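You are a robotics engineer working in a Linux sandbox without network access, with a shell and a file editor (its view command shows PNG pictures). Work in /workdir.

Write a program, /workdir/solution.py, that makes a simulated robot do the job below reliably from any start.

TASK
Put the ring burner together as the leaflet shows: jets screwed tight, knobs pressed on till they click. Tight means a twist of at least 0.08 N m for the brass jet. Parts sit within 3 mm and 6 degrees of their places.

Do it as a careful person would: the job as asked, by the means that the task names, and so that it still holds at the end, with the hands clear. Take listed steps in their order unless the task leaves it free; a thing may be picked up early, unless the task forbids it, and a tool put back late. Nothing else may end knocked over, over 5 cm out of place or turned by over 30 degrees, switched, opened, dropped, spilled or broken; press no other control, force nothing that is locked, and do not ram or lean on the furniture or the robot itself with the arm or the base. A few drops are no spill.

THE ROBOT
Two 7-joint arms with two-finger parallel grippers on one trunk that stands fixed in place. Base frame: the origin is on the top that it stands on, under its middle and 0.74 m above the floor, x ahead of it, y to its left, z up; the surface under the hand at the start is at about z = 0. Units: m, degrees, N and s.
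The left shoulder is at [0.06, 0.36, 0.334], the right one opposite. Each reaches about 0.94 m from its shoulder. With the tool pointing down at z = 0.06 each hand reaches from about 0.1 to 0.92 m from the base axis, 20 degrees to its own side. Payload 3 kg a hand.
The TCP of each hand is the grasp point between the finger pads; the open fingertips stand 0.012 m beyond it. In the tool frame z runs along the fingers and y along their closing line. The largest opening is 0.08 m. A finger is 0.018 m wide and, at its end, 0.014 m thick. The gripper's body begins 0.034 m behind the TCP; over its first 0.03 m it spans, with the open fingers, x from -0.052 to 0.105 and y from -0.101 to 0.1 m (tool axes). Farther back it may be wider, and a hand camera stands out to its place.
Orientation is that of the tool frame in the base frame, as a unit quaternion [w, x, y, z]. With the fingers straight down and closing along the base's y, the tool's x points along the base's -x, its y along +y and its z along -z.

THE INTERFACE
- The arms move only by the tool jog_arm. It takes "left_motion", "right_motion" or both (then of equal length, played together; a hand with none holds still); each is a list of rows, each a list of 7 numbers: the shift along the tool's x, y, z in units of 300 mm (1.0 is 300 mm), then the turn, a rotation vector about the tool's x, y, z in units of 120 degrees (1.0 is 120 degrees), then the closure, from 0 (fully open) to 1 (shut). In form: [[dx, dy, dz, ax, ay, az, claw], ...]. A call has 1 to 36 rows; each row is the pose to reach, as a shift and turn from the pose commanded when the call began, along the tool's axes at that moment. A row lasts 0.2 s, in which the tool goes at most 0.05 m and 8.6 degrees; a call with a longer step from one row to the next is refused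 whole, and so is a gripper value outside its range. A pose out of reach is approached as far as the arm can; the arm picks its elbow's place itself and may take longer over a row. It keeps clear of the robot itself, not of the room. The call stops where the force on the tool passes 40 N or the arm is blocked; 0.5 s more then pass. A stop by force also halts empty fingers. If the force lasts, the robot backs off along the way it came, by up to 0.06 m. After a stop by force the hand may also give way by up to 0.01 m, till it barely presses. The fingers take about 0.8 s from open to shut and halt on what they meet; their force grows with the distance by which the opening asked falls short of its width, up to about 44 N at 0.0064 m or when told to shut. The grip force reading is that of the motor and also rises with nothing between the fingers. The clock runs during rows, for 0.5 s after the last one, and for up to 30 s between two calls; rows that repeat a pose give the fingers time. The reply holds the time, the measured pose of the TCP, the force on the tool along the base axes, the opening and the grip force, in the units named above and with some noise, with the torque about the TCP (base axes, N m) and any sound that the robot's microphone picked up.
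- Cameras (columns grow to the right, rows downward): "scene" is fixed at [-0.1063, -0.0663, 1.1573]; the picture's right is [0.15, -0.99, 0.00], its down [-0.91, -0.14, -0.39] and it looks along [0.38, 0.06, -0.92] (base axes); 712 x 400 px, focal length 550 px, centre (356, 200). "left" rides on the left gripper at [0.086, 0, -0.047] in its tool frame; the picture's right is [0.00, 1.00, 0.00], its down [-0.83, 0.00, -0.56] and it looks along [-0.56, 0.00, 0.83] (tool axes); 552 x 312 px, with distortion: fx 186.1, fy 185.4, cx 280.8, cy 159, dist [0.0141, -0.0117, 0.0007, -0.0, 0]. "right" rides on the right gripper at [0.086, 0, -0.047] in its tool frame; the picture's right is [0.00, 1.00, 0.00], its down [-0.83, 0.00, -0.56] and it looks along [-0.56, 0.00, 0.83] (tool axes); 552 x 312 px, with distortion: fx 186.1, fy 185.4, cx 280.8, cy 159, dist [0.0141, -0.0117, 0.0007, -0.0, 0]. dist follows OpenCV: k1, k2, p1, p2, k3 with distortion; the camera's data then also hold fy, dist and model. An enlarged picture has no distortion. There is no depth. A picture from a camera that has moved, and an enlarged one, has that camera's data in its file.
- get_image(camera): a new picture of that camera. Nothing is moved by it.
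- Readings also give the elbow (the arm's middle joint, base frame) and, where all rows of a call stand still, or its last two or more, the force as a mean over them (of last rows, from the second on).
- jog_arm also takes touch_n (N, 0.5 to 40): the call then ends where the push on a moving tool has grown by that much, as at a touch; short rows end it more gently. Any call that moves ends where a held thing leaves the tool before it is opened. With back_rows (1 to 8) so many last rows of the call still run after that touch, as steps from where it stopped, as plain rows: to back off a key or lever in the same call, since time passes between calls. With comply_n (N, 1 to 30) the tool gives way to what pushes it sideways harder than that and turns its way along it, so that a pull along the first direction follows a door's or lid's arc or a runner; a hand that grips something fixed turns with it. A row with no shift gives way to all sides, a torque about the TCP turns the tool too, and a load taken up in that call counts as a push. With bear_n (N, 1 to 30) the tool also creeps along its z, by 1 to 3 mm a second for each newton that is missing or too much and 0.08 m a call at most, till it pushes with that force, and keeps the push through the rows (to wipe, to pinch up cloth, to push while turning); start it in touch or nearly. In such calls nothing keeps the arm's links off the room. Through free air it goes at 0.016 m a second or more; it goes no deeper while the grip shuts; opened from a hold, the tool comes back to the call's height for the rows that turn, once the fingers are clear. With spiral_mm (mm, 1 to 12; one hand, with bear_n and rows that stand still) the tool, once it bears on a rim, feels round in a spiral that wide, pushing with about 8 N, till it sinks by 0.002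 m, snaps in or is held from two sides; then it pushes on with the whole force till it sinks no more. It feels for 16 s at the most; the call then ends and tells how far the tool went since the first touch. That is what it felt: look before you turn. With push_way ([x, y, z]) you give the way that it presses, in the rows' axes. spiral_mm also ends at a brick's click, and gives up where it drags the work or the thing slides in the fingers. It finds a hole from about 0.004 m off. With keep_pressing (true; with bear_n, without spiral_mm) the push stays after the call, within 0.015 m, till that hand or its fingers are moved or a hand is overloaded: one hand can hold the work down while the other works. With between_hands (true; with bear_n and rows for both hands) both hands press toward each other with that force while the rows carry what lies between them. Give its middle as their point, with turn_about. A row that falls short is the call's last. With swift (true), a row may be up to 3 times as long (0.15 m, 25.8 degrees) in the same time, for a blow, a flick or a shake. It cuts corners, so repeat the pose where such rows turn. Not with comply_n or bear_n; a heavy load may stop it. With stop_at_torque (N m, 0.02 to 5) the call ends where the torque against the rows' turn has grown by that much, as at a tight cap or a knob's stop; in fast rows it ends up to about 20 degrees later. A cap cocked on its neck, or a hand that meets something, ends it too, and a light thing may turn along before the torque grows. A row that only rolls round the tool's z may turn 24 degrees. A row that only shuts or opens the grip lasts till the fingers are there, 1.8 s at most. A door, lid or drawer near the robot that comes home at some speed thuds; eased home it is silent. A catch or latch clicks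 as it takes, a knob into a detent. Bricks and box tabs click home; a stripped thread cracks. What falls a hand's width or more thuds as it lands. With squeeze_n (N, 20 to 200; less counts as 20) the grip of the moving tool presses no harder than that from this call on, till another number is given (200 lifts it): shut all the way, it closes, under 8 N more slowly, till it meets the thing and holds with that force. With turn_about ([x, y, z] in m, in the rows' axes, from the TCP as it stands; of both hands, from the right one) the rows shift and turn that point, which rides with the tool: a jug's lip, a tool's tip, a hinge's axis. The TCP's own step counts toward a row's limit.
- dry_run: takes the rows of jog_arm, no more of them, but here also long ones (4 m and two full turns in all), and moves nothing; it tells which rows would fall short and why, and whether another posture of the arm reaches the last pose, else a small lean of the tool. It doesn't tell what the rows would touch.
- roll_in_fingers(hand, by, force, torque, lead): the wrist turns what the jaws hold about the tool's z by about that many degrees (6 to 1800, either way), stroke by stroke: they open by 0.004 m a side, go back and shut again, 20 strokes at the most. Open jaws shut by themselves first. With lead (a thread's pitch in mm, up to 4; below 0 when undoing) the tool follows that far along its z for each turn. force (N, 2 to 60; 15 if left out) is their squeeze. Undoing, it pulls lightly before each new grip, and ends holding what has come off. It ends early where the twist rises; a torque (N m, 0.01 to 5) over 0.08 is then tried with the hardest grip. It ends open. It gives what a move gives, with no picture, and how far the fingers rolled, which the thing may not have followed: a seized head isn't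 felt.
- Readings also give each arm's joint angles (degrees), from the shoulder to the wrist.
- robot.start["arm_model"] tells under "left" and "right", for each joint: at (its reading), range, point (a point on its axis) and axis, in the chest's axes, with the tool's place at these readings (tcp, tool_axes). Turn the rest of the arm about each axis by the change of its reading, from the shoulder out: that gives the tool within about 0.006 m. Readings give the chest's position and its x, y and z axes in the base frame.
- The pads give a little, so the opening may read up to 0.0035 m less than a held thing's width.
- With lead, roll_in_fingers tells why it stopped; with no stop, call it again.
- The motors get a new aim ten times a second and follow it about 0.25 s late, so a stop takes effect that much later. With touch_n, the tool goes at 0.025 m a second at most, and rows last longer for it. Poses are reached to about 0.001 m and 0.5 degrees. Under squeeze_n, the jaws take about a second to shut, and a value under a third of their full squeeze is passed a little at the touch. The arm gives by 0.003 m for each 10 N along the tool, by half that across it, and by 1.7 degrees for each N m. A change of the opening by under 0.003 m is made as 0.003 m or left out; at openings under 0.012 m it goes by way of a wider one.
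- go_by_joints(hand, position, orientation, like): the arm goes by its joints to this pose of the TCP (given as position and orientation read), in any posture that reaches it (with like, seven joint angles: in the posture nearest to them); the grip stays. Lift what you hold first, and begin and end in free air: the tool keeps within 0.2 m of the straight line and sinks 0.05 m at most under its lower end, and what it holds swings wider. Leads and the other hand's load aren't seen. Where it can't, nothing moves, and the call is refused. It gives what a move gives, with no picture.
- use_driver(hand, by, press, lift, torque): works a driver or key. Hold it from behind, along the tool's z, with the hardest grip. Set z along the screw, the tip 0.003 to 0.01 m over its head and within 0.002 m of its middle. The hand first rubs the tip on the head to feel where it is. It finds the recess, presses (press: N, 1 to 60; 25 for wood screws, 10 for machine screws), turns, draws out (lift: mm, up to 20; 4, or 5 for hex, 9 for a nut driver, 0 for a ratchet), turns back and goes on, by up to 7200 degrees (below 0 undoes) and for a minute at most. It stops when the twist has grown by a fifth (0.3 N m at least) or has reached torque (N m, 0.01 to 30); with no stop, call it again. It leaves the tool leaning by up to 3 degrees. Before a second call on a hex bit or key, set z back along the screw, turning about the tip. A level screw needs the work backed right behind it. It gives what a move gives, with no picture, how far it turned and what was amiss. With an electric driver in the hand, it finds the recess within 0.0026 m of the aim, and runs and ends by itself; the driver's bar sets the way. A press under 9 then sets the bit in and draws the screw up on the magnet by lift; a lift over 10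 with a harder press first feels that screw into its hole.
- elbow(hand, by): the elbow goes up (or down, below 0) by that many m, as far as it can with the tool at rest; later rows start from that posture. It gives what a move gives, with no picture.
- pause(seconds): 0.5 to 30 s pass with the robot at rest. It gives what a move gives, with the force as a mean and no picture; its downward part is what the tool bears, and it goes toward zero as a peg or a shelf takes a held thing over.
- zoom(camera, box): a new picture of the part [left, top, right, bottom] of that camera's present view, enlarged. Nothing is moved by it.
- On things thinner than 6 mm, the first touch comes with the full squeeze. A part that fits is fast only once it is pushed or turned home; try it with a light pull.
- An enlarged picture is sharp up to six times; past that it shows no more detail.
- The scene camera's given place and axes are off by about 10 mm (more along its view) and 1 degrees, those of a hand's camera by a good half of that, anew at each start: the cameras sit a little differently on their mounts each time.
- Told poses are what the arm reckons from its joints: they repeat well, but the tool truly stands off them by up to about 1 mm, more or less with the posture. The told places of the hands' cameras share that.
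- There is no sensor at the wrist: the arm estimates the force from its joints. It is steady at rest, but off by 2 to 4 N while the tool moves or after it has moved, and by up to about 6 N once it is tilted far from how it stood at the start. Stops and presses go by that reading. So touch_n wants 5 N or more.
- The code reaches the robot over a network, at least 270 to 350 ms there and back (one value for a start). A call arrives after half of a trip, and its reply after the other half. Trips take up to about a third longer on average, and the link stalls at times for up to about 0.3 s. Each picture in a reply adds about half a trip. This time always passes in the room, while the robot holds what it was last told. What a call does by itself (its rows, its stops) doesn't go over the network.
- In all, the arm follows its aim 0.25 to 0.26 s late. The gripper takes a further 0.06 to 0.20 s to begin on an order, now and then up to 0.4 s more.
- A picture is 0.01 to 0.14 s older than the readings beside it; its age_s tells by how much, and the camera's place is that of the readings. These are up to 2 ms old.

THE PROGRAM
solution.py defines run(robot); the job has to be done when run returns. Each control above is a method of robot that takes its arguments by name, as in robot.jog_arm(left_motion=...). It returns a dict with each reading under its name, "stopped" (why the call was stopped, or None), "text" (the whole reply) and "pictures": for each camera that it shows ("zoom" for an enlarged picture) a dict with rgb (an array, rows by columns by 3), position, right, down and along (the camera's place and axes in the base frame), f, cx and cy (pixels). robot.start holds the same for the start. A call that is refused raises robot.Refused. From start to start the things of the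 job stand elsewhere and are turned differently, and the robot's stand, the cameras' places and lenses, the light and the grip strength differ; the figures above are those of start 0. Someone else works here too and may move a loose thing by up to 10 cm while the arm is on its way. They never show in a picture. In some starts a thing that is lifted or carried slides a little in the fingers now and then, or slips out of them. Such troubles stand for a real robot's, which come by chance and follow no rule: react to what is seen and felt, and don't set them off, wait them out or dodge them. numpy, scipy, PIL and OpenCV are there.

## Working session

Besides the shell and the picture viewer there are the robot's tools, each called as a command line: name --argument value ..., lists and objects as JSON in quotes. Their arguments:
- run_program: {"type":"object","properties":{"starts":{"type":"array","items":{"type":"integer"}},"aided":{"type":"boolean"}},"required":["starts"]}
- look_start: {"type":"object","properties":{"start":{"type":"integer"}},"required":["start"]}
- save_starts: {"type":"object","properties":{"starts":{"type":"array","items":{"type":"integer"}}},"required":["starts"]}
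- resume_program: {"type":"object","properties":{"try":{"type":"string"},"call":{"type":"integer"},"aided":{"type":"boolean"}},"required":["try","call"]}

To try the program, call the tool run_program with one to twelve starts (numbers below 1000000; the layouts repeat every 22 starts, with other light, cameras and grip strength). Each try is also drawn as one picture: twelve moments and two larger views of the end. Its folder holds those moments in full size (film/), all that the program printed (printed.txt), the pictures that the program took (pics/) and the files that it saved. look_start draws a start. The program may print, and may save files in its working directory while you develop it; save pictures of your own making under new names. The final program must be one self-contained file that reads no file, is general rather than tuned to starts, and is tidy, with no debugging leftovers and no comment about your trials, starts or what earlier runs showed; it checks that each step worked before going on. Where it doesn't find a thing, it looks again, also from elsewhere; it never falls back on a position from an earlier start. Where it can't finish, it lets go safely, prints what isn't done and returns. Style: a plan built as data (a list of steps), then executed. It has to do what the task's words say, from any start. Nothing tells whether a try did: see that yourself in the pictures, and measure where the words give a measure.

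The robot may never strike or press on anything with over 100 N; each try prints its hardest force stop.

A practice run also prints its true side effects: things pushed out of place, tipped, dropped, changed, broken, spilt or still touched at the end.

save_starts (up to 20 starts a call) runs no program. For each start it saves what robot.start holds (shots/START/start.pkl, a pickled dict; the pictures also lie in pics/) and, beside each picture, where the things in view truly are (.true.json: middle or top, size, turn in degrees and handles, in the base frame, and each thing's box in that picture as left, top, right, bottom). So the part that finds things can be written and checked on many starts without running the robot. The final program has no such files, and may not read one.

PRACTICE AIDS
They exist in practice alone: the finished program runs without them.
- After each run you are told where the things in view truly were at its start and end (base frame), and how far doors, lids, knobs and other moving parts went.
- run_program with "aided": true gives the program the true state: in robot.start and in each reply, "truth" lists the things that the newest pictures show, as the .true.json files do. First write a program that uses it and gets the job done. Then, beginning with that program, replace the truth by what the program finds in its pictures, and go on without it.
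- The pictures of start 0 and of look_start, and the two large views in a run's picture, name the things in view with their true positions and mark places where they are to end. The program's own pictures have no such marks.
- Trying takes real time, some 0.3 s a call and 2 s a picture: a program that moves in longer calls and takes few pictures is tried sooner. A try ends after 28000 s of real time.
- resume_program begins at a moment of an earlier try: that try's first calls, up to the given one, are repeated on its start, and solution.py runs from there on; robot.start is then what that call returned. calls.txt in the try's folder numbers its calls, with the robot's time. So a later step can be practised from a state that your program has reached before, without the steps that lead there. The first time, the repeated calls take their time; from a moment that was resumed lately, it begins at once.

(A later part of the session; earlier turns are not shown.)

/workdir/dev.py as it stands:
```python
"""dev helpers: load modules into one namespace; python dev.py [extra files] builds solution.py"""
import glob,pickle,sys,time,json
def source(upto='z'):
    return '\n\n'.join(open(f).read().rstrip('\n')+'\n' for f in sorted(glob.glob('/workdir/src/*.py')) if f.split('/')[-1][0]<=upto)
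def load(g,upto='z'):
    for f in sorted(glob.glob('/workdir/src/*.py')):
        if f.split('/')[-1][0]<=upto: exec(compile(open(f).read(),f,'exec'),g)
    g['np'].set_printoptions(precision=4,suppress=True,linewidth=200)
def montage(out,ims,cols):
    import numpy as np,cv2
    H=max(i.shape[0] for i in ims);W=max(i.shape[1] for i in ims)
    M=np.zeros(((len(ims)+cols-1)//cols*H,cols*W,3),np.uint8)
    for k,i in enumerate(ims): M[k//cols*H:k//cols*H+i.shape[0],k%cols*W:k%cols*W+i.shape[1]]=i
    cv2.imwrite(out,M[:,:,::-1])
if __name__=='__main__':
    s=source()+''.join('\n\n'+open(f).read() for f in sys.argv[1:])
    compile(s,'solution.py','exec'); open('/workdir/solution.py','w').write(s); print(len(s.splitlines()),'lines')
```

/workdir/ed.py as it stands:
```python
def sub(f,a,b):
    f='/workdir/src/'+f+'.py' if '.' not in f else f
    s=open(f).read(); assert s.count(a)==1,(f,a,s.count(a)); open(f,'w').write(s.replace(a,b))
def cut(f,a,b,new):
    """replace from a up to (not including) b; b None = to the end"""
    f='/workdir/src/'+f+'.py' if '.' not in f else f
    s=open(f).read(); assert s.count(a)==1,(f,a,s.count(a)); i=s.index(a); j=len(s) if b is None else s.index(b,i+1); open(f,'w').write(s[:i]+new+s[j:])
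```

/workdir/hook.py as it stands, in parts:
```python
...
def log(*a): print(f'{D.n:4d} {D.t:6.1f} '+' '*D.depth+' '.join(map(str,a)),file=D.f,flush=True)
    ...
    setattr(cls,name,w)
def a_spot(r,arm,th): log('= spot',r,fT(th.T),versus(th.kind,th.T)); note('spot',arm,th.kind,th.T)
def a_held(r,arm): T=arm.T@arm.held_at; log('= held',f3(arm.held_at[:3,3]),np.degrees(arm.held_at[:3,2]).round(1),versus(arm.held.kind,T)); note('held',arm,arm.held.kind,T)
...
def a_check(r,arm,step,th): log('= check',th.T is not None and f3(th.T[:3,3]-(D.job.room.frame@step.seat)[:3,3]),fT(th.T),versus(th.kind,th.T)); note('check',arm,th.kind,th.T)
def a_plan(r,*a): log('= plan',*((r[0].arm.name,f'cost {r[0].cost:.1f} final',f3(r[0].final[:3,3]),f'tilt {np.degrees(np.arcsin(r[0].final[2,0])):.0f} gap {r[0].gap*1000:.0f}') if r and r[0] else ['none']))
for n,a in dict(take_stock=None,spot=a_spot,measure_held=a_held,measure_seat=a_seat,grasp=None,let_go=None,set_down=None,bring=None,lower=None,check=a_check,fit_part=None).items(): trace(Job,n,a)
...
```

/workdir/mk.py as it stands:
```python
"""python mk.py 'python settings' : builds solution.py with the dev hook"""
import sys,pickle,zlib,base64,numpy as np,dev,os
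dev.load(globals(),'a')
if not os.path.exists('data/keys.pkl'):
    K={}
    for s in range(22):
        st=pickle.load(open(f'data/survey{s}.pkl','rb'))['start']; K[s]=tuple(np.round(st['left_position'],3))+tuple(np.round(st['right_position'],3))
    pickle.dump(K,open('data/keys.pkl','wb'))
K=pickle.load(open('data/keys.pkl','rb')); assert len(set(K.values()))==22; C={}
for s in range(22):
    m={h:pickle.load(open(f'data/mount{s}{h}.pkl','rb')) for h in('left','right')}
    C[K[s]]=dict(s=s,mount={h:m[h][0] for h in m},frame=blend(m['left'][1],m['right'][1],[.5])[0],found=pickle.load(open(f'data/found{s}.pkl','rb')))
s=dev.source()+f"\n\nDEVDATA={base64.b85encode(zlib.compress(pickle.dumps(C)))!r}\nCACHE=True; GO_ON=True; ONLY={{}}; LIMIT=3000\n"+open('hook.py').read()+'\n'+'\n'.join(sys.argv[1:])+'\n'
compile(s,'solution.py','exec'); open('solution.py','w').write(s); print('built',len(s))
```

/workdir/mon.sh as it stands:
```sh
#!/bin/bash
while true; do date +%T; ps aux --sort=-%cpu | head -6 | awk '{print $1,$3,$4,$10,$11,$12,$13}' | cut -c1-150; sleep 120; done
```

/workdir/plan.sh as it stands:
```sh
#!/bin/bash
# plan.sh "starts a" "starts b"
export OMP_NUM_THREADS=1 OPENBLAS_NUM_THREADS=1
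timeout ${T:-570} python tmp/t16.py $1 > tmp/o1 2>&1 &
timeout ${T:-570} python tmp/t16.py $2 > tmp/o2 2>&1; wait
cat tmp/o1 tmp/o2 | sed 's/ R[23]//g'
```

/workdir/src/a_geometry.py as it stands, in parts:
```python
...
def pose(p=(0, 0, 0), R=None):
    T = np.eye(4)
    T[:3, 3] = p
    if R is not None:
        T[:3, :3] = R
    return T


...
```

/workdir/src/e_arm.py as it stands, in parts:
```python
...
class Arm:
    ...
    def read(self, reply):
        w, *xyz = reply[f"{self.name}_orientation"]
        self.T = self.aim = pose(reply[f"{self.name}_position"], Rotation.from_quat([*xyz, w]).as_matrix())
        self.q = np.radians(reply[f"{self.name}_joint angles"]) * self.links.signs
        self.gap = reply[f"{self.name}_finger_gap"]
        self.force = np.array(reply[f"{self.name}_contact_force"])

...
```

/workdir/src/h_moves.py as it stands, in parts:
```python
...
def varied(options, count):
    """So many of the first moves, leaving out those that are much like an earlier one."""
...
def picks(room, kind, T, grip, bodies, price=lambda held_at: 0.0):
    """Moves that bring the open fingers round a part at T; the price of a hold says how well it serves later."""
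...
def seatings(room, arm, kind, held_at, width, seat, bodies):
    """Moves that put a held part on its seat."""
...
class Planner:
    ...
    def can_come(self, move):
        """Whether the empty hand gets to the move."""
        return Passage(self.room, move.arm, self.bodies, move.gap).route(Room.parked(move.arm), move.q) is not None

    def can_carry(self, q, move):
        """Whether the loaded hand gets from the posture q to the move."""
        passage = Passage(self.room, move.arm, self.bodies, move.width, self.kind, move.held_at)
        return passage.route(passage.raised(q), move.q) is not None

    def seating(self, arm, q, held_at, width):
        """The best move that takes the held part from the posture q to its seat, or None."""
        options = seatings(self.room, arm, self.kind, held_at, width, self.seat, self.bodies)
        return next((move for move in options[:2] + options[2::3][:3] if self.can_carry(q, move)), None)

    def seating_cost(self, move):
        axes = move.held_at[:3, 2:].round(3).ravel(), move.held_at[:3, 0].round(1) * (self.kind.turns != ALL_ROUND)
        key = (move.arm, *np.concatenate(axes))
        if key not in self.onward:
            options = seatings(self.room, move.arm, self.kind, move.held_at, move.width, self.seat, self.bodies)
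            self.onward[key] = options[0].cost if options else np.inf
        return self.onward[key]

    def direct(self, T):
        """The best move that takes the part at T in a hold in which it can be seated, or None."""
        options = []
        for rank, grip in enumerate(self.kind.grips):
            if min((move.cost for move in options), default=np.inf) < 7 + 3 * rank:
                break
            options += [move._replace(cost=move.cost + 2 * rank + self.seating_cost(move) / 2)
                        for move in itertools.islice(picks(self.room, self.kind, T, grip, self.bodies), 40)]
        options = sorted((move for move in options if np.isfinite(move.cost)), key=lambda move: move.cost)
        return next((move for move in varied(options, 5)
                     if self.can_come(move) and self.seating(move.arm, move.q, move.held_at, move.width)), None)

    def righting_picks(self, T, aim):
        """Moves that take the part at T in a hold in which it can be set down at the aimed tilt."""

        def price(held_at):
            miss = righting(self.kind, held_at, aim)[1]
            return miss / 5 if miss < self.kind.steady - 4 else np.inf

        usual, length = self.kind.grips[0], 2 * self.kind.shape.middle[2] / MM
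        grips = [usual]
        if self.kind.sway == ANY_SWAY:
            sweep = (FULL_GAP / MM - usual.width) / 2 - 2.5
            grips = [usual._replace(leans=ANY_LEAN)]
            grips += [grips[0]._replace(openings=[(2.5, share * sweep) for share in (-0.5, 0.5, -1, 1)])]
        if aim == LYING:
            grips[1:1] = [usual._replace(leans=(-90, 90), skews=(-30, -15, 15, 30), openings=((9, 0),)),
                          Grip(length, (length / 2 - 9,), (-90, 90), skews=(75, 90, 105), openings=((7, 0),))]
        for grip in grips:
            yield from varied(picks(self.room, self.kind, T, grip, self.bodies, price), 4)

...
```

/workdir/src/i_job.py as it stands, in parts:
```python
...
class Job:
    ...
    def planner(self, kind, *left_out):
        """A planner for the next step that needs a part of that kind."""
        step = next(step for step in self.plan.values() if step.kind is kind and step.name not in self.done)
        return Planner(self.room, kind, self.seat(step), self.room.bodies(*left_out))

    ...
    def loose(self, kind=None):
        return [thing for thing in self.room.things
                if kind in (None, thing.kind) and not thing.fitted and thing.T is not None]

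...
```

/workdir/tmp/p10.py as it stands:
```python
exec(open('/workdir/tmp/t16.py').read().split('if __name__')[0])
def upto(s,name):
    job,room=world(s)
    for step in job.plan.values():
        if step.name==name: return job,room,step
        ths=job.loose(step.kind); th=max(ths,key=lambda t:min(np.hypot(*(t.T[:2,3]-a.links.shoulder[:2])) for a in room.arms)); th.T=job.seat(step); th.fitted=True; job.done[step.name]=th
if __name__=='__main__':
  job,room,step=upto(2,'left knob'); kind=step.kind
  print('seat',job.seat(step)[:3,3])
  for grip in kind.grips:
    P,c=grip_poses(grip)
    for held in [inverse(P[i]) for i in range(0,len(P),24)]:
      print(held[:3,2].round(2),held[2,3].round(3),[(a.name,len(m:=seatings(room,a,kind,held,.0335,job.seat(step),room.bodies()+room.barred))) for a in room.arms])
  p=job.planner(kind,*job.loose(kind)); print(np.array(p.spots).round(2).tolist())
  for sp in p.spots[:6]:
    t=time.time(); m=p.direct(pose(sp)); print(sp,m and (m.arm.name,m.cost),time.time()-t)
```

```bash
cd /workdir; cat > tmp/p13.py <<'E'
exec(open('/workdir/tmp/p10.py').read().split("if __name__=='__main__':\n  job")[0])
for s in 10,:
    job,room,step=upto(s,'pan support 4'); kind=step.kind; th=job.loose(kind)[0]; th.T=pose((.288,-.596,.01),th.T[:3,:3]); p=job.planner(kind,th); print(s,th.T[:3,3].round(3))
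    for g in kind.grips[:4]:
        o=list(picks(room,kind,th.T,g,p.bodies)); print(g.leans,g.approaches,len(o))
        for m in o[:8]:
            ss=seatings(room,m.arm,kind,m.held_at,m.width,p.seat,p.bodies)
            print('  ',m.arm.name,round(m.cost,1),np.degrees(m.q).round().astype(int),'come',p.can_come(m),[(np.degrees(x.q).round().astype(int).tolist(),p.can_carry(m.q,x)) for x in ss])
E
python tmp/p13.py
```

```text
10 [ 0.288 -0.596  0.01 ]
(0,) (180,) 4
   right 6.8 [-159   50   99  163  -68   56 -179] come False [([-15, -1, 43, 147, 2, 34, -199], True)]
   right 8.3 [-159   51   99  163  -68   57 -179] come False [([-17, -2, 44, 147, 2, 34, -199], True)]
   right 8.8 [-159   50   99  163  -68   56 -179] come False [([-15, -1, 43, 147, 2, 34, -199], True)]
   right 10.3 [-159   51   99  163  -68   57 -179] come False [([-17, -2, 44, 147, 2, 34, -199], True)]
(-15, 15) (180,) 8
   right 6.5 [ -54    4  -10  148 -147  -25  -94] come True [([-90, 10, 112, 156, -13, 14, -191], False)]
   right 6.8 [-150   25  105  156  -44   53 -187] come True [([9, 5, 20, 136, -7, 54, -191], True)]
   right 8.1 [ -53    4  -11  148 -147  -25  -94] come True [([-90, 10, 112, 156, -14, 14, -190], False)]
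   right 8.3 [-150   25  105  156  -44   54 -187] come True [([9, 5, 20, 136, -7, 54, -191], True)]
   right 8.5 [ -54    4  -10  148 -147  -25  -94] come True [([-90, 10, 112, 156, -13, 14, -191], False)]
   right 8.8 [-150   25  105  156  -44   53 -187] come True [([9, 5, 20, 136, -7, 54, -191], True)]
   right 10.1 [ -53    4  -11  148 -147  -25  -94] come True [([-90, 10, 112, 156, -14, 14, -190], False)]
   right 10.3 [-150   25  105  156  -44   54 -187] come True [([9, 5, 20, 136, -7, 54, -191], True)]
(-30, 30) (180,) 8
   right 6.6 [ -91    3   56  147  -23   59 -197] come True [([24, 13, 7, 124, -9, 72, -189], True)]
   right 8.1 [-149   18   67  156 -135  -18 -127] come True []
   right 8.2 [ -93    3   58  147  -23   59 -198] come True [([24, 13, 7, 124, -9, 73, -189], True)]
   right 9.6 [-149   18   68  156 -135  -18 -126] come True []
   right 8.6 [ -91    3   56  147  -23   59 -197] come True [([24, 13, 7, 124, -9, 72, -189], True)]
   right 10.1 [-149   18   67  156 -135  -18 -127] come True []
   right 10.2 [ -93    3   58  147  -23   59 -198] come True [([24, 13, 7, 124, -9, 73, -189], True)]
   right 11.6 [-149   18   68  156 -135  -18 -126] come True []
(0, -15, 15) (0,) 12
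   right 4.9 [-71 -16  30 168  16  27 -56] come True [([27, -1, 0, 147, 0, 34, -18], True)]
   right 5.5 [-84 -11  45 159  -3  41 -37] come True [([50, 5, -22, 136, -3, 54, -15], True)]
   right 6.3 [-66 -16  25 168  13  27 -54] come True [([27, -1, 0, 147, 0, 34, -18], True)]
   right 6.7 [ -54    4  -10  148 -147  -25   86] come True [([43, -4, -15, 156, 14, 14, -31], False)]
   right 7.2 [-94 -14  57 159   3  41 -41] come True [([51, 5, -22, 136, -3, 54, -15], True)]
   right 8.2 [ -53    4  -11  148 -147  -25   86] come True [([45, -5, -18, 156, 13, 14, -30], False)]
   right 6.9 [-71 -16  30 168  16  27 -56] come True [([27, -1, 0, 147, 0, 34, -18], True)]
   right 7.5 [-84 -11  45 159  -3  41 -37] come True [([50, 5, -22, 136, -3, 54, -15], True)]
```

```bash
cd /workdir; python - <<'E'
from ed import *
cut('h_moves','''        options = []
        for rank, grip''',"    def righting_picks",'''        best = None
        for rank, grip in enumerate(self.kind.grips):
            bound = best.cost - 1 if best else np.inf
            if bound < 6 + 3 * rank:
                break
            options = [move._replace(cost=move.cost + 2 * rank + self.seating_cost(move) / 2)
                       for move in itertools.islice(picks(self.room, self.kind, T, grip, self.bodies), 40)]
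            options = sorted((move for move in options if move.cost < bound), key=lambda move: move.cost)
            best = next((move for move in varied(options, 4)
                         if self.can_come(move) and self.seating(move.arm, move.q, move.held_at, move.width)), best)
        return best

''')
E
python dev.py; T=3000 ./plan.sh "0 1 3 5 6 7 9" "12 13 14 16 21 19 10"
```

```text
2032 lines
== 0 52s jet l3|jet l109 down90 l34/t20 SWEEP down0 r3|jet r115/t18 down90 r29/t20 SWEEP down0 r4|tube r2|tube r7|tube r116 down90 r20/t15 down0 r3|collar r4|collar r11/t15|collar l21/t41 down0 r5|cup r2|er ring l5|me ring r3|ame cap r2|support l5|support l7|support l11|support r12/t15|knob l7|knob r16/t30
== 1 38s jet r4|jet r24/t18 down0 r6|jet r24/t53 down0 l4|tube r4|tube r3|tube r4|collar r4|collar r4|collar r13/t30|cup r3|er ring l5|me ring r3|ame cap r3|support l12|support r12/t16|support r11/t16|support r12/t31|knob l7|knob l24/t30 down0 l7 RVIA
== 3 49s jet r23/t29 down0 l5|jet r33/t19 SWEEP down0 l4|jet l110/t15 down90 r24/t20 down0 r5|tube r2|tube r7/t15|tube r10/t30|collar r4|collar r4|collar r5|cup r2|er ring r4|me ring r3|ame cap r3|support l12|support r11/t16|support r11/t16|support r12/t31|knob l7|knob l17/t30
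== 5 41s jet r25/t38 down0 l4|jet l26/t29 down0 l4|jet r26/t45 SWEEP down0 l4|tube r4|tube r4|tube l112/t30 down90 r17/t40 down0 l6|collar r4|collar r4|collar r8/t15|cup r9|er ring l5|me ring r3|ame cap r2|support l13|support r11/t15|support r11/t16|support r12/t31|knob l5|knob l6
== 6 40s jet r4|jet r24/t18 down0 l3|jet r34/t19 SWEEP down0 r4|tube r3|tube r6|tube r116 down90 l17/t50 down0 r3|collar r3|collar r8|collar r15/t30|cup r3|er ring l5|me ring r3|ame cap r3|support l5|support l7|support l12|support r12/t31|knob l8|knob l9/t10
== 7 56s jet r25/t50 down0 r5|jet r30/t45 SWEEP down0 r5|jet r116/t16 down90 r24/t20 down0 r5|tube r2|tube r3|tube r3|collar r3|collar l10/t15|collar r13/t15|cup r5|er ring l5|me ring r3|ame cap r3|support r15/t15|support r12/t16|support r13/t27|support r13/t32|knob l10/t15|knob r21/t38 down0 l8
== 9 51s jet r25/t35 down0 r5|jet r26/t35 SWEEP down0 l3|jet r27/t18 SWEEP down0 l4|tube r3|tube r6|tube r117/t41 down90 l18/t60|collar r5|collar r8|collar l24/t49 down0 r4|cup r4|er ring l5|me ring r3|ame cap r2|support l5|support l7|support r12/t31|support BLOCKED at [ 0.249 -0.392  0.01 ] t3 by None|knob l6|knob l8/t15
== 12 36s jet l24/t17 down0 r4|jet l26/t19 down0 r4|jet r27/t21 SWEEP down0 l4|tube l2|tube r4|tube r7/t15|collar r4|collar r7/t15|collar l10/t15|cup r4|er ring r5|me ring r2|ame cap r3|support r15/t31|support r12/t16|support r13/t14|support r13/t29|knob l6|knob l12
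== 13 60s jet l28/t23 SWEEP down0 r5|jet l111/t16 down90 l25/t35 down0 l3|jet r115 down90 r23/t20 down0 r5|tube r2|tube r4|tube r11/t30|collar r5|collar r5|collar r7|cup r2|er ring r4|me ring r2|ame cap r4|support l13|support r11/t16|support r12/t16|support r12/t29|knob l7|knob r20/t30 down0 l8
== 14 82s jet r22/t23 down0 r5|jet r22/t33 down0 r6|jet r118/t32 down90 l31/t35 SWEEP down0 l3|tube l4|tube r5|tube r5|collar r5|collar r6/t23|collar l9/t15|cup l4|er ring l4|me ring r4|ame cap r3|support r12/t16|support r13/t16|support r11/t16|support r10/t16|knob r17/t25 down0 l7|knob l33/t25 SWEEP down0 l5 26s
== 16 46s jet r26/t22 down0 r5|jet l30/t23 SWEEP down0 r4|jet r35/t35 SWEEP down0 r5|tube r2|tube r6/t15|tube r11/t30|collar r5/t19|collar r5|collar r9/t15|cup l6|er ring l4|me ring r3|ame cap r3|support l13|support r11/t15|support r11/t16|support r12/t27|knob l8/t15|knob l18/t25 down0 l7
== 21 43s jet l22/t16 down0 l8|jet l24/t20 down0 l8|jet l27/t35 down0 l3|tube r3|tube r3|tube r4|collar r3|collar r10/t15|collar r12/t14|cup r2|er ring r4|me ring r3|ame cap r2|support l8|support l11|support r11/t16|support r12/t31|knob l6|knob r30/t53 SWEEP
== 19 46s jet r22/t21 down0 l3|jet r24/t29 down0 l6|jet l26/t32 down0 r3|tube r12/t30|tube l14/t30|tube l18/t60 down0 r6|collar r4|collar l10/t15|collar r13/t30|cup r4|er ring l5|me ring r3|ame cap l4|support l4|support l5|support l4|support l6|knob l7|knob l11/t15
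== 10 58s jet r23/t20 down0 l3|jet r24/t29 down0 r6|jet l33/t19 SWEEP down0 l4|tube l4|tube r4|tube l9/t15|collar r5|collar r5|collar l6|cup l4|er ring l4|me ring r3|ame cap l4|support r13/t16|support r13/t16|support r11/t15|support r10/t16|knob r18/t40 down0 l10|knob r21/t45 down0 l5
```

```bash
cd /workdir; python - <<'E'
from ed import *
sub('hook.py',"log('= spot',r,fT","log('= spot',fT")
sub('hook.py',"gap {r[0].gap*1000:.0f}')","gap {r[0].gap*1000:.0f}','q',np.degrees(r[0].q).round().astype(int).tolist())")
E
python mk.py "LIMIT=800; ONLY={0:['knob'],2:['knob'],11:['knob'],21:['knob'],9:['jet'],10:['jet'],20:['jet'],19:['tube']}"; (nohup timeout 1500 ./mon.sh > tmp/mon.txt 2>&1 &)
```

```text
built 167508
```

run_program --starts '[0,2,11,21,9,10,20,19]' --aided true

```text
start 0: the program ran to its end; ended at 641 s after 352 calls; force stops 4, the hardest at 42 N; side effects: none; picture: runs/017_start0/film.png
truly, at the start (base frame, m): burner frame middle [0.362, -0.035, 0.041], turned -90.0 degrees; mixing tube middle [0.205, 0.257, 0.027], turned -107.0 degrees; copper air collar middle [0.201, 0.4, 0.016], turned 0.0 degrees; mixing tube middle [0.143, 0.118, 0.032], turned 144.0 degrees; copper air collar middle [0.266, 0.278, 0.019], turned -71.0 degrees; mixing tube middle [0.142, -0.047, 0.032], turned -132.0 degrees; copper air collar middle [0.293, 0.411, 0.017], turned 157.0 degrees; burner ring middle [0.504, 0.364, 0.019], turned -53.0 degrees; centre burner cup middle [0.205, 0.2, 0.019], turned 161.0 degrees; brass flame ring middle [0.521, -0.396, 0.018], turned -88.0 degrees; brass flame cap middle [0.396, 0.175, 0.019], turned 54.0 degrees; pan support middle [0.27, -0.3, 0.056], turned 0.0 degrees; pan support middle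 [0.27, -0.348, 0.056], turned 0.0 degrees; pan support middle [0.27, -0.396, 0.056], turned 0.0 degrees; pan support middle [0.27, -0.444, 0.056], turned 0.0 degrees; brass jet middle [0.39, -0.22, 0.022], turned -90.0 degrees
truly, at the end (base frame, m): burner frame middle [0.36, -0.036, 0.041], turned -90.0 degrees; mixing tube middle [0.205, 0.256, 0.027], turned -107.0 degrees; copper air collar middle [0.2, 0.4, 0.016], turned 0.0 degrees; mixing tube middle [0.143, 0.118, 0.032], turned 144.0 degrees; copper air collar middle [0.266, 0.278, 0.019], turned -71.0 degrees; mixing tube middle [0.142, -0.047, 0.032], turned -132.0 degrees; copper air collar middle [0.293, 0.411, 0.017], turned 157.0 degrees; burner ring middle [0.504, 0.364, 0.019], turned -53.0 degrees; centre burner cup middle [0.205, 0.2, 0.019], turned 161.0 degrees; brass flame ring middle [0.522, -0.396, 0.018], turned -88.0 degrees; brass flame cap middle [0.396, 0.175, 0.019], turned 54.0 degrees; pan support middle [0.27, -0.3, 0.056], turned 0.0 degrees; pan support middle [0.27, -0.348, 0.056], turned 0.0 degrees; pan support middle [0.27, -0.396, 0.056], turned 0.0 degrees; pan support middle [0.27, -0.444, 0.056], turned 0.0 degrees; brass jet middle [0.39, -0.22, 0.022], turned -90.0 degrees
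The right knob needs another go: the right knob did not click.
The right knob needs another go: the right knob did not click.
The right knob needs another go: the right knob did not click.
The right knob needs another go: the right knob did not click.
The right knob needs another go: the right knob did not click.
The right knob needs another go: the right knob did not click.
The right knob needs another go: the right knob did not click.
The right knob needs another go: the right knob did not click.
GIVEN UP right knob the right knob could not be fitted
The left knob needs another go: the left knob did not click.
The left knob needs another go: the left knob did not click.
The left knob needs another go: the left knob did not click.
The left knob needs another go: the left knob did not click.
The left knob needs another go: the knob slipped out of the fingers.
The left knob needs another go: the left knob did not click.
The left knob needs another go: the left knob did not click.
The left knob needs another go: the left knob did not click.
GIVEN UP left knob the left knob could not be fitted
Not done: middle jet, right jet, left jet, middle tube, right tube, left tube, middle collar, right collar, left collar, cup, burner ring, flame ring, flame cap, pan support 1, pan support 2, pan support 3, pan support 4, right knob, left knob.
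real 913 cpu 104 sim 641 calls 352

start 2: the program ran to its end; ended at 901 s after 408 calls; force stops 1, the hardest at 40 N; side effects: none; picture: runs/017_start2/film.png
truly, at the start (base frame, m): burner frame middle [0.362, -0.235, 0.041], turned -90.0 degrees; mixing tube middle [0.153, 0.111, 0.032], turned -179.0 degrees; copper air collar middle [0.237, 0.219, 0.015], turned 3.0 degrees; mixing tube middle [0.213, 0.0, 0.042], turned -69.0 degrees; copper air collar middle [0.142, 0.005, 0.009], turned -133.0 degrees; mixing tube middle [0.166, -0.077, 0.032], turned 35.0 degrees; copper air collar middle [0.177, -0.247, 0.015], turned -6.0 degrees; burner ring middle [0.495, 0.115, 0.019], turned -2.0 degrees; centre burner cup middle [0.311, -0.049, 0.019], turned -86.0 degrees; brass flame ring middle [0.44, -0.61, 0.018], turned -105.0 degrees; brass flame cap middle [0.49, -0.045, 0.019], turned -90.0 degrees; pan support middle [0.27, -0.5, 0.056], turned 0.0 degrees; pan support middle [0.27, -0.548, 0.056], turned 0.0 degrees; pan support middle [0.27, -0.596, 0.056], turned 0.0 degrees; pan support middle [0.27, -0.644, 0.056], turned 0.0 degrees; brass jet middle [0.39, -0.42, 0.022], turned -90.0 degrees
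truly, at the end (base frame, m): burner frame middle [0.355, -0.228, 0.041], turned -94.0 degrees; mixing tube middle [0.153, 0.111, 0.032], turned -179.0 degrees; copper air collar middle [0.237, 0.219, 0.015], turned 3.0 degrees; mixing tube middle [0.213, 0.0, 0.042], turned -69.0 degrees; copper air collar middle [0.142, 0.005, 0.009], turned -133.0 degrees; mixing tube middle [0.166, -0.077, 0.032], turned 35.0 degrees; copper air collar middle [0.177, -0.247, 0.015], turned -6.0 degrees; burner ring middle [0.495, 0.115, 0.019], turned -2.0 degrees; centre burner cup middle [0.311, -0.049, 0.019], turned -86.0 degrees; brass flame ring middle [0.44, -0.61, 0.018], turned -105.0 degrees; brass flame cap middle [0.49, -0.045, 0.019], turned -90.0 degrees; pan support middle [0.27, -0.5, 0.056], turned 0.0 degrees; pan support middle [0.27, -0.548, 0.056], turned 0.0 degrees; pan support middle [0.27, -0.596, 0.056], turned 0.0 degrees; pan support middle [0.27, -0.644, 0.056], turned 0.0 degrees; brass jet middle [0.39, -0.42, 0.022], turned -90.0 degrees
The right knob needs another go: the right knob did not click.
The right knob needs another go: the right knob did not click.
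The right knob needs another go: the right knob did not click.
The right knob needs another go: the right knob did not click.
The right knob needs another go: the right knob did not click.
The right knob needs another go: the right knob did not click.
The right knob needs another go: the right knob did not click.
The right knob needs another go: the right knob did not click.
GIVEN UP right knob the right knob could not be fitted
The left knob needs another go: the left knob did not click.
The left knob needs another go: the left knob did not click.
The left knob needs another go: the left knob did not click.
The left knob needs another go: the left knob did not click.
The left knob needs another go: the left knob did not click.
The left knob needs another go: the left knob did not click.
The left knob needs another go: the left knob did not click.
The left knob needs another go: the left knob did not click.
GIVEN UP left knob the left knob could not be fitted
Not done: middle jet, right jet, left jet, middle tube, right tube, left tube, middle collar, right collar, left collar, cup, burner ring, flame ring, flame cap, pan support 1, pan support 2, pan support 3, pan support 4, right knob, left knob.
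real 1121 cpu 96 sim 900 calls 408

start 11: the program ran to its end; ended at 909 s after 386 calls; force stops 3, the hardest at 42 N; side effects: none; picture: runs/017_start11/film.png
truly, at the start (base frame, m): burner frame middle [0.362, -0.235, 0.041], turned -90.0 degrees; mixing tube middle [0.296, 0.108, 0.042], turned -174.0 degrees; copper air collar middle [0.144, 0.144, 0.009], turned -165.0 degrees; mixing tube middle [0.213, 0.149, 0.042], turned -140.0 degrees; copper air collar middle [0.161, -0.092, 0.009], turned -16.0 degrees; mixing tube middle [0.229, 0.044, 0.042], turned -138.0 degrees; copper air collar middle [0.13, 0.056, 0.009], turned 90.0 degrees; burner ring middle [0.481, 0.181, 0.019], turned 73.0 degrees; centre burner cup middle [0.236, -0.062, 0.019], turned 6.0 degrees; brass flame ring middle [0.47, -0.616, 0.018], turned -40.0 degrees; brass flame cap middle [0.49, -0.045, 0.019], turned -90.0 degrees; pan support middle [0.27, -0.5, 0.056], turned 0.0 degrees; pan support middle [0.27, -0.548, 0.056], turned 0.0 degrees; pan support middle [0.27, -0.596, 0.056], turned 0.0 degrees; pan support middle [0.27, -0.644, 0.056], turned 0.0 degrees; brass jet middle [0.39, -0.42, 0.022], turned -90.0 degrees
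truly, at the end (base frame, m): burner frame middle [0.321, -0.252, 0.041], turned -87.0 degrees; copper air collar middle [0.161, -0.092, 0.009], turned -16.0 degrees; mixing tube middle [0.229, 0.044, 0.042], turned -138.0 degrees; copper air collar middle [0.13, 0.056, 0.009], turned 90.0 degrees; burner ring middle [0.481, 0.181, 0.019], turned 73.0 degrees; centre burner cup middle [0.236, -0.062, 0.019], turned 6.0 degrees; brass flame ring middle [0.47, -0.616, 0.018], turned -40.0 degrees; brass flame cap middle [0.49, -0.045, 0.019], turned -90.0 degrees; pan support middle [0.27, -0.5, 0.056], turned 0.0 degrees; pan support middle [0.27, -0.548, 0.056], turned 0.0 degrees; pan support middle [0.27, -0.596, 0.056], turned 0.0 degrees; pan support middle [0.27, -0.644, 0.056], turned 0.0 degrees; brass jet middle [0.352, -0.439, 0.018], turned 26.0 degrees; brass jet middle [0.448, -0.433, 0.018], turned -151.0 degrees; red valve knob middle [0.172, -0.457, 0.011], turned -23.0 degrees; red valve knob middle [0.198, -0.293, 0.057], turned -139.0 degrees
The right knob needs another go: the right knob did not click.
The right knob needs another go: the right knob did not click.
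The right knob needs another go: the right knob did not click.
The right knob needs another go: the right knob did not click.
The right knob needs another go: the right knob did not click.
The right knob needs another go: the right knob did not click.
The right knob needs another go: the right knob did not click.
The right knob needs another go: the right knob did not click.
GIVEN UP right knob the right knob could not be fitted
The left knob needs another go: the knob slipped out of the fingers.
The left knob needs another go: the left knob did not click.
The left knob needs another go: the knob slipped out of the fingers.
The left knob needs another go: the knob is not seen the same way twice.
The left knob needs another go: the fingers can't get at that knob.
The left knob needs another go: the fingers can't get at a knob.
The left knob needs another go: the fingers can't get at that knob.
The left knob needs another go: the fingers can't get at a knob.
GIVEN UP left knob the left knob could not be fitted
Not done: middle jet, right jet, left jet, middle tube, right tube, left tube, middle collar, right collar, left collar, cup, burner ring, flame ring, flame cap, pan support 1, pan support 2, pan support 3, pan support 4, right knob, left knob.
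real 1394 cpu 548 sim 909 calls 386

start 21: the program ran to its end; ended at 584 s after 314 calls; force stops 1, the hardest at 41 N; side effects: none; picture: runs/017_start21/film.png
truly, at the start (base frame, m): burner frame middle [0.361, -0.085, 0.041], turned -90.0 degrees; mixing tube middle [0.13, 0.179, 0.032], turned -19.0 degrees; copper air collar middle [0.207, 0.34, 0.019], turned 139.0 degrees; mixing tube middle [0.298, 0.232, 0.042], turned -90.0 degrees; copper air collar middle [0.18, 0.245, 0.016], turned -9.0 degrees; mixing tube middle [0.163, 0.054, 0.032], turned -11.0 degrees; copper air collar middle [0.199, 0.161, 0.019], turned 68.0 degrees; burner ring middle [0.433, 0.25, 0.019], turned -90.0 degrees; centre burner cup middle [0.295, 0.105, 0.019], turned -90.0 degrees; brass flame ring middle [0.436, -0.446, 0.018], turned -20.0 degrees; brass flame cap middle [0.376, 0.107, 0.019], turned -16.0 degrees; pan support middle [0.269, -0.35, 0.056], turned 0.0 degrees; pan support middle [0.269, -0.398, 0.056], turned 0.0 degrees; pan support middle [0.269, -0.446, 0.056], turned 0.0 degrees; pan support middle [0.269, -0.494, 0.056], turned 0.0 degrees; brass jet middle [0.492, -0.259, 0.018], turned -142.0 degrees
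truly, at the end (base frame, m): burner frame middle [0.364, -0.083, 0.041], turned -91.0 degrees; mixing tube middle [0.13, 0.179, 0.032], turned -19.0 degrees; copper air collar middle [0.207, 0.34, 0.019], turned 139.0 degrees; mixing tube middle [0.298, 0.232, 0.042], turned -90.0 degrees; copper air collar middle [0.18, 0.245, 0.016], turned -9.0 degrees; mixing tube middle [0.163, 0.054, 0.032], turned -11.0 degrees; copper air collar middle [0.199, 0.161, 0.019], turned 68.0 degrees; burner ring middle [0.433, 0.25, 0.019], turned -90.0 degrees; centre burner cup middle [0.295, 0.105, 0.019], turned -90.0 degrees; brass flame ring middle [0.436, -0.446, 0.018], turned -20.0 degrees; brass flame cap middle [0.376, 0.107, 0.019], turned -16.0 degrees; pan support middle [0.27, -0.351, 0.056], turned 0.0 degrees; pan support middle [0.27, -0.399, 0.056], turned 0.0 degrees; pan support middle [0.27, -0.447, 0.056], turned 0.0 degrees; pan support middle [0.271, -0.495, 0.056], turned 0.0 degrees; brass jet middle [0.492, -0.26, 0.018], turned -142.0 degrees
The right knob needs another go: the right knob did not click.
The right knob needs another go: the right knob did not click.
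The right knob needs another go: the right knob did not click.
The right knob needs another go: the right knob did not click.
The right knob needs another go: the right knob did not click.
The right knob needs another go: the right knob did not click.
The right knob needs another go: the right knob did not click.
The right knob needs another go: the right knob did not click.
GIVEN UP right knob the right knob could not be fitted
The left knob needs another go: the left knob did not click.
The left knob needs another go: the left knob did not click.
The left knob needs another go: the left knob did not click.
The left knob needs another go: the left knob did not click.
The left knob needs another go: the left knob did not click.
The left knob needs another go: the left knob did not click.
The left knob needs another go: the left knob did not click.
The left knob needs another go: the left knob did not click.
GIVEN UP left knob the left knob could not be fitted
Not done: middle jet, right jet, left jet, middle tube, right tube, left tube, middle collar, right collar, left collar, cup, burner ring, flame ring, flame cap, pan support 1, pan support 2, pan support 3, pan support 4, right knob, left knob.
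real 816 cpu 45 sim 584 calls 314

start 9: the program ran to its end; ended at 602 s after 197 calls; force stops 0; side effects: none; picture: runs/017_start9/film.png
truly, at the start (base frame, m): burner frame middle [0.362, -0.035, 0.041], turned -90.0 degrees; mixing tube middle [0.263, 0.374, 0.042], turned -55.0 degrees; copper air collar middle [0.187, 0.395, 0.015], turned 130.0 degrees; mixing tube middle [0.138, 0.188, 0.019], turned 97.0 degrees; copper air collar middle [0.277, 0.268, 0.019], turned -91.0 degrees; mixing tube middle [0.261, 0.189, 0.042], turned 93.0 degrees; copper air collar middle [0.148, -0.038, 0.009], turned 137.0 degrees; burner ring middle [0.478, 0.342, 0.019], turned 12.0 degrees; centre burner cup middle [0.154, 0.057, 0.009], turned -105.0 degrees; brass flame ring middle [0.499, -0.379, 0.018], turned 96.0 degrees; brass flame cap middle [0.413, 0.16, 0.019], turned -165.0 degrees; pan support middle [0.27, -0.3, 0.056], turned 0.0 degrees; pan support middle [0.27, -0.348, 0.056], turned 0.0 degrees; pan support middle [0.27, -0.396, 0.056], turned 0.0 degrees; pan support middle [0.27, -0.444, 0.056], turned 0.0 degrees; brass jet middle [0.394, -0.204, 0.018], turned -119.0 degrees
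truly, at the end (base frame, m): burner frame middle [0.362, -0.035, 0.041], turned -90.0 degrees; mixing tube middle [0.263, 0.374, 0.042], turned -55.0 degrees; copper air collar middle [0.187, 0.395, 0.015], turned 130.0 degrees; mixing tube middle [0.138, 0.188, 0.019], turned 97.0 degrees; copper air collar middle [0.277, 0.268, 0.019], turned -91.0 degrees; mixing tube middle [0.261, 0.189, 0.042], turned 93.0 degrees; copper air collar middle [0.148, -0.038, 0.009], turned 137.0 degrees; burner ring middle [0.478, 0.342, 0.019], turned 12.0 degrees; centre burner cup middle [0.154, 0.057, 0.009], turned -105.0 degrees; brass flame ring middle [0.499, -0.379, 0.018], turned 96.0 degrees; brass flame cap middle [0.413, 0.16, 0.019], turned -165.0 degrees; brass jet middle [0.38, -0.103, 0.05], turned 144.0 degrees; brass jet middle [0.38, 0.033, 0.05], turned -106.0 degrees; brass jet middle [0.38, -0.035, 0.05], turned 69.0 degrees; red valve knob middle [0.2, -0.27, 0.021], turned -179.0 degrees; red valve knob middle [0.145, -0.233, 0.011], turned -76.0 degrees
The middle jet is in place.
The right jet is in place.
The left jet needs another go: the jet slipped out of the fingers.
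The left jet is in place.
Not done: middle tube, right tube, left tube, middle collar, right collar, left collar, cup, burner ring, flame ring, flame cap, pan support 1, pan support 2, pan support 3, pan support 4, right knob, left knob.
real 747 cpu 78 sim 602 calls 197

start 10: the program ran to its end; ended at 530 s after 158 calls; force stops 0; side effects: none; picture: runs/017_start10/film.png
truly, at the start (base frame, m): burner frame middle [0.362, -0.235, 0.041], turned -90.0 degrees; mixing tube middle [0.198, 0.027, 0.042], turned -171.0 degrees; copper air collar middle [0.3, 0.184, 0.019], turned 157.0 degrees; mixing tube middle [0.255, 0.098, 0.042], turned 81.0 degrees; copper air collar middle [0.2, -0.065, 0.019], turned -110.0 degrees; mixing tube middle [0.134, -0.074, 0.032], turned 78.0 degrees; copper air collar middle [0.145, 0.098, 0.009], turned 16.0 degrees; burner ring middle [0.496, 0.135, 0.019], turned 113.0 degrees; centre burner cup middle [0.295, -0.045, 0.019], turned -90.0 degrees; brass flame ring middle [0.504, -0.61, 0.018], turned 35.0 degrees; brass flame cap middle [0.433, -0.058, 0.019], turned -170.0 degrees; pan support middle [0.27, -0.5, 0.056], turned 0.0 degrees; pan support middle [0.27, -0.548, 0.056], turned 0.0 degrees; pan support middle [0.27, -0.596, 0.056], turned 0.0 degrees; pan support middle [0.27, -0.644, 0.056], turned 0.0 degrees; brass jet middle [0.478, -0.459, 0.019], turned -63.0 degrees
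truly, at the end (base frame, m): burner frame middle [0.362, -0.235, 0.041], turned -90.0 degrees; mixing tube middle [0.198, 0.027, 0.042], turned -171.0 degrees; copper air collar middle [0.3, 0.184, 0.019], turned 157.0 degrees; mixing tube middle [0.255, 0.098, 0.042], turned 81.0 degrees; copper air collar middle [0.2, -0.065, 0.019], turned -110.0 degrees; mixing tube middle [0.134, -0.074, 0.032], turned 78.0 degrees; copper air collar middle [0.145, 0.098, 0.009], turned 16.0 degrees; burner ring middle [0.496, 0.135, 0.019], turned 113.0 degrees; centre burner cup middle [0.295, -0.045, 0.019], turned -90.0 degrees; brass flame ring middle [0.504, -0.61, 0.018], turned 35.0 degrees; brass flame cap middle [0.433, -0.058, 0.019], turned -170.0 degrees; pan support middle [0.27, -0.5, 0.056], turned 0.0 degrees; pan support middle [0.27, -0.548, 0.056], turned 0.0 degrees; pan support middle [0.27, -0.596, 0.056], turned 0.0 degrees; pan support middle [0.27, -0.644, 0.056], turned 0.0 degrees; brass jet middle [0.38, -0.235, 0.05], turned 69.0 degrees
The middle jet is in place.
The right jet is in place.
The left jet is in place.
Not done: middle tube, right tube, left tube, middle collar, right collar, left collar, cup, burner ring, flame ring, flame cap, pan support 1, pan support 2, pan support 3, pan support 4, right knob, left knob.
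real 653 cpu 30 sim 530 calls 158

start 20: the program ran to its end; ended at 515 s after 182 calls; force stops 0; side effects: bn jet2 is still touched; picture: runs/017_start20/film.png
truly, at the start (base frame, m): burner frame middle [0.362, -0.035, 0.041], turned -90.0 degrees; mixing tube middle [0.287, 0.374, 0.042], turned -104.0 degrees; copper air collar middle [0.171, 0.415, 0.014], turned -83.0 degrees; mixing tube middle [0.298, 0.282, 0.042], turned -90.0 degrees; copper air collar middle [0.198, 0.281, 0.019], turned 147.0 degrees; mixing tube middle [0.216, 0.144, 0.042], turned 72.0 degrees; copper air collar middle [0.295, 0.133, 0.019], turned -96.0 degrees; burner ring middle [0.462, 0.349, 0.019], turned -170.0 degrees; centre burner cup middle [0.134, 0.11, 0.009], turned 0.0 degrees; brass flame ring middle [0.486, -0.415, 0.018], turned -5.0 degrees; brass flame cap middle [0.429, 0.142, 0.019], turned -24.0 degrees; pan support middle [0.27, -0.3, 0.056], turned 0.0 degrees; pan support middle [0.27, -0.348, 0.056], turned 0.0 degrees; pan support middle [0.27, -0.396, 0.056], turned 0.0 degrees; pan support middle [0.27, -0.444, 0.056], turned 0.0 degrees; brass jet middle [0.515, -0.185, 0.018], turned -1.0 degrees
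truly, at the end (base frame, m): burner frame middle [0.361, -0.035, 0.041], turned -90.0 degrees; mixing tube middle [0.216, 0.144, 0.042], turned 72.0 degrees; copper air collar middle [0.295, 0.133, 0.019], turned -96.0 degrees; burner ring middle [0.462, 0.349, 0.019], turned -170.0 degrees; centre burner cup middle [0.134, 0.11, 0.009], turned 0.0 degrees; brass flame ring middle [0.486, -0.415, 0.018], turned -5.0 degrees; brass flame cap middle [0.429, 0.142, 0.019], turned -24.0 degrees; pan support middle [0.27, -0.3, 0.056], turned 0.0 degrees; pan support middle [0.27, -0.348, 0.056], turned 0.0 degrees; pan support middle [0.27, -0.396, 0.056], turned 0.0 degrees; pan support middle [0.27, -0.444, 0.056], turned 0.0 degrees; brass jet middle [0.38, -0.103, 0.05], turned 115.0 degrees; brass jet middle [0.469, -0.19, 0.176], turned 56.0 degrees; red valve knob middle [0.144, -0.035, 0.011], turned -24.0 degrees; red valve knob middle [0.177, -0.182, 0.016], turned -102.0 degrees; burner leaflet middle [0.633, -0.035, 0.133], turned -90.0 degrees
The middle jet is in place.
The right jet is in place.
The left jet needs another go: there is no place to set the jet down.
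The left jet needs another go: there is no place to set the jet down.
The left jet needs another go: there is no place to set the jet down.
The left jet needs another go: there is no place to set the jet down.
The left jet needs another go: there is no place to set the jet down.
The left jet needs another go: there is no place to set the jet down.
The left jet needs another go: there is no place to set the jet down.
The left jet needs another go: there is no place to set the jet down.
GIVEN UP left jet the left jet could not be fitted
Withdrawing needs another go: there is no place to set the jet down.
Withdrawing needs another go: there is no place to set the jet down.
Withdrawing needs another go: there is no place to set the jet down.
Not done: left jet, middle tube, right tube, left tube, middle collar, right collar, left collar, cup, burner ring, flame ring, flame cap, pan support 1, pan support 2, pan support 3, pan support 4, right knob, left knob.
real 643 cpu 79 sim 503 calls 182

start 19: the program ran to its end; ended at 360 s after 178 calls; force stops 0; side effects: none; picture: runs/017_start19/film.png
truly, at the start (base frame, m): burner frame middle [0.361, 0.065, 0.041], turned -90.0 degrees; mixing tube middle [0.163, 0.515, 0.032], turned -79.0 degrees; copper air collar middle [0.283, 0.495, 0.019], turned -10.0 degrees; mixing tube middle [0.149, 0.266, 0.032], turned 5.0 degrees; copper air collar middle [0.158, 0.145, 0.009], turned -75.0 degrees; mixing tube middle [0.145, 0.44, 0.032], turned -107.0 degrees; copper air collar middle [0.193, 0.342, 0.019], turned 136.0 degrees; burner ring middle [0.475, 0.491, 0.019], turned -56.0 degrees; centre burner cup middle [0.295, 0.255, 0.019], turned -90.0 degrees; brass flame ring middle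 [0.496, -0.32, 0.018], turned -120.0 degrees; brass flame cap middle [0.49, 0.255, 0.019], turned -90.0 degrees; pan support middle [0.269, -0.2, 0.056], turned 0.0 degrees; pan support middle [0.269, -0.248, 0.056], turned 0.0 degrees; pan support middle [0.269, -0.296, 0.056], turned 0.0 degrees; pan support middle [0.269, -0.344, 0.056], turned 0.0 degrees; brass jet middle [0.45, -0.113, 0.019], turned -141.0 degrees
truly, at the end (base frame, m): burner frame middle [0.361, 0.065, 0.041], turned -90.0 degrees; mixing tube middle [0.38, -0.004, 0.062], turned 165.0 degrees; copper air collar middle [0.283, 0.495, 0.019], turned -10.0 degrees; mixing tube middle [0.38, 0.065, 0.062], turned -41.0 degrees; copper air collar middle [0.158, 0.145, 0.009], turned -75.0 degrees; mixing tube middle [0.38, 0.133, 0.062], turned -144.0 degrees; copper air collar middle [0.193, 0.342, 0.019], turned 136.0 degrees; burner ring middle [0.475, 0.491, 0.019], turned -56.0 degrees; centre burner cup middle [0.295, 0.255, 0.019], turned -90.0 degrees; brass flame ring middle [0.496, -0.32, 0.018], turned -119.0 degrees; brass flame cap middle [0.49, 0.255, 0.019], turned -90.0 degrees; pan support middle [0.269, -0.2, 0.056], turned 0.0 degrees; pan support middle [0.269, -0.248, 0.056], turned 0.0 degrees; red valve knob middle [0.171, -0.119, 0.011], turned -11.0 degrees; white work board middle [0.36, 0.065, 0.016], turned -90.0 degrees; burner leaflet middle [0.647, 0.231, 0.133], turned -88.0 degrees
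The middle tube is in place.
The right tube is in place.
The left tube needs another go: the tube slipped out of the fingers.
The left tube is in place.
Not done: middle jet, right jet, left jet, middle collar, right collar, left collar, cup, burner ring, flame ring, flame cap, pan support 1, pan support 2, pan support 3, pan support 4, right knob, left knob.
real 440 cpu 91 sim 360 calls 178
```

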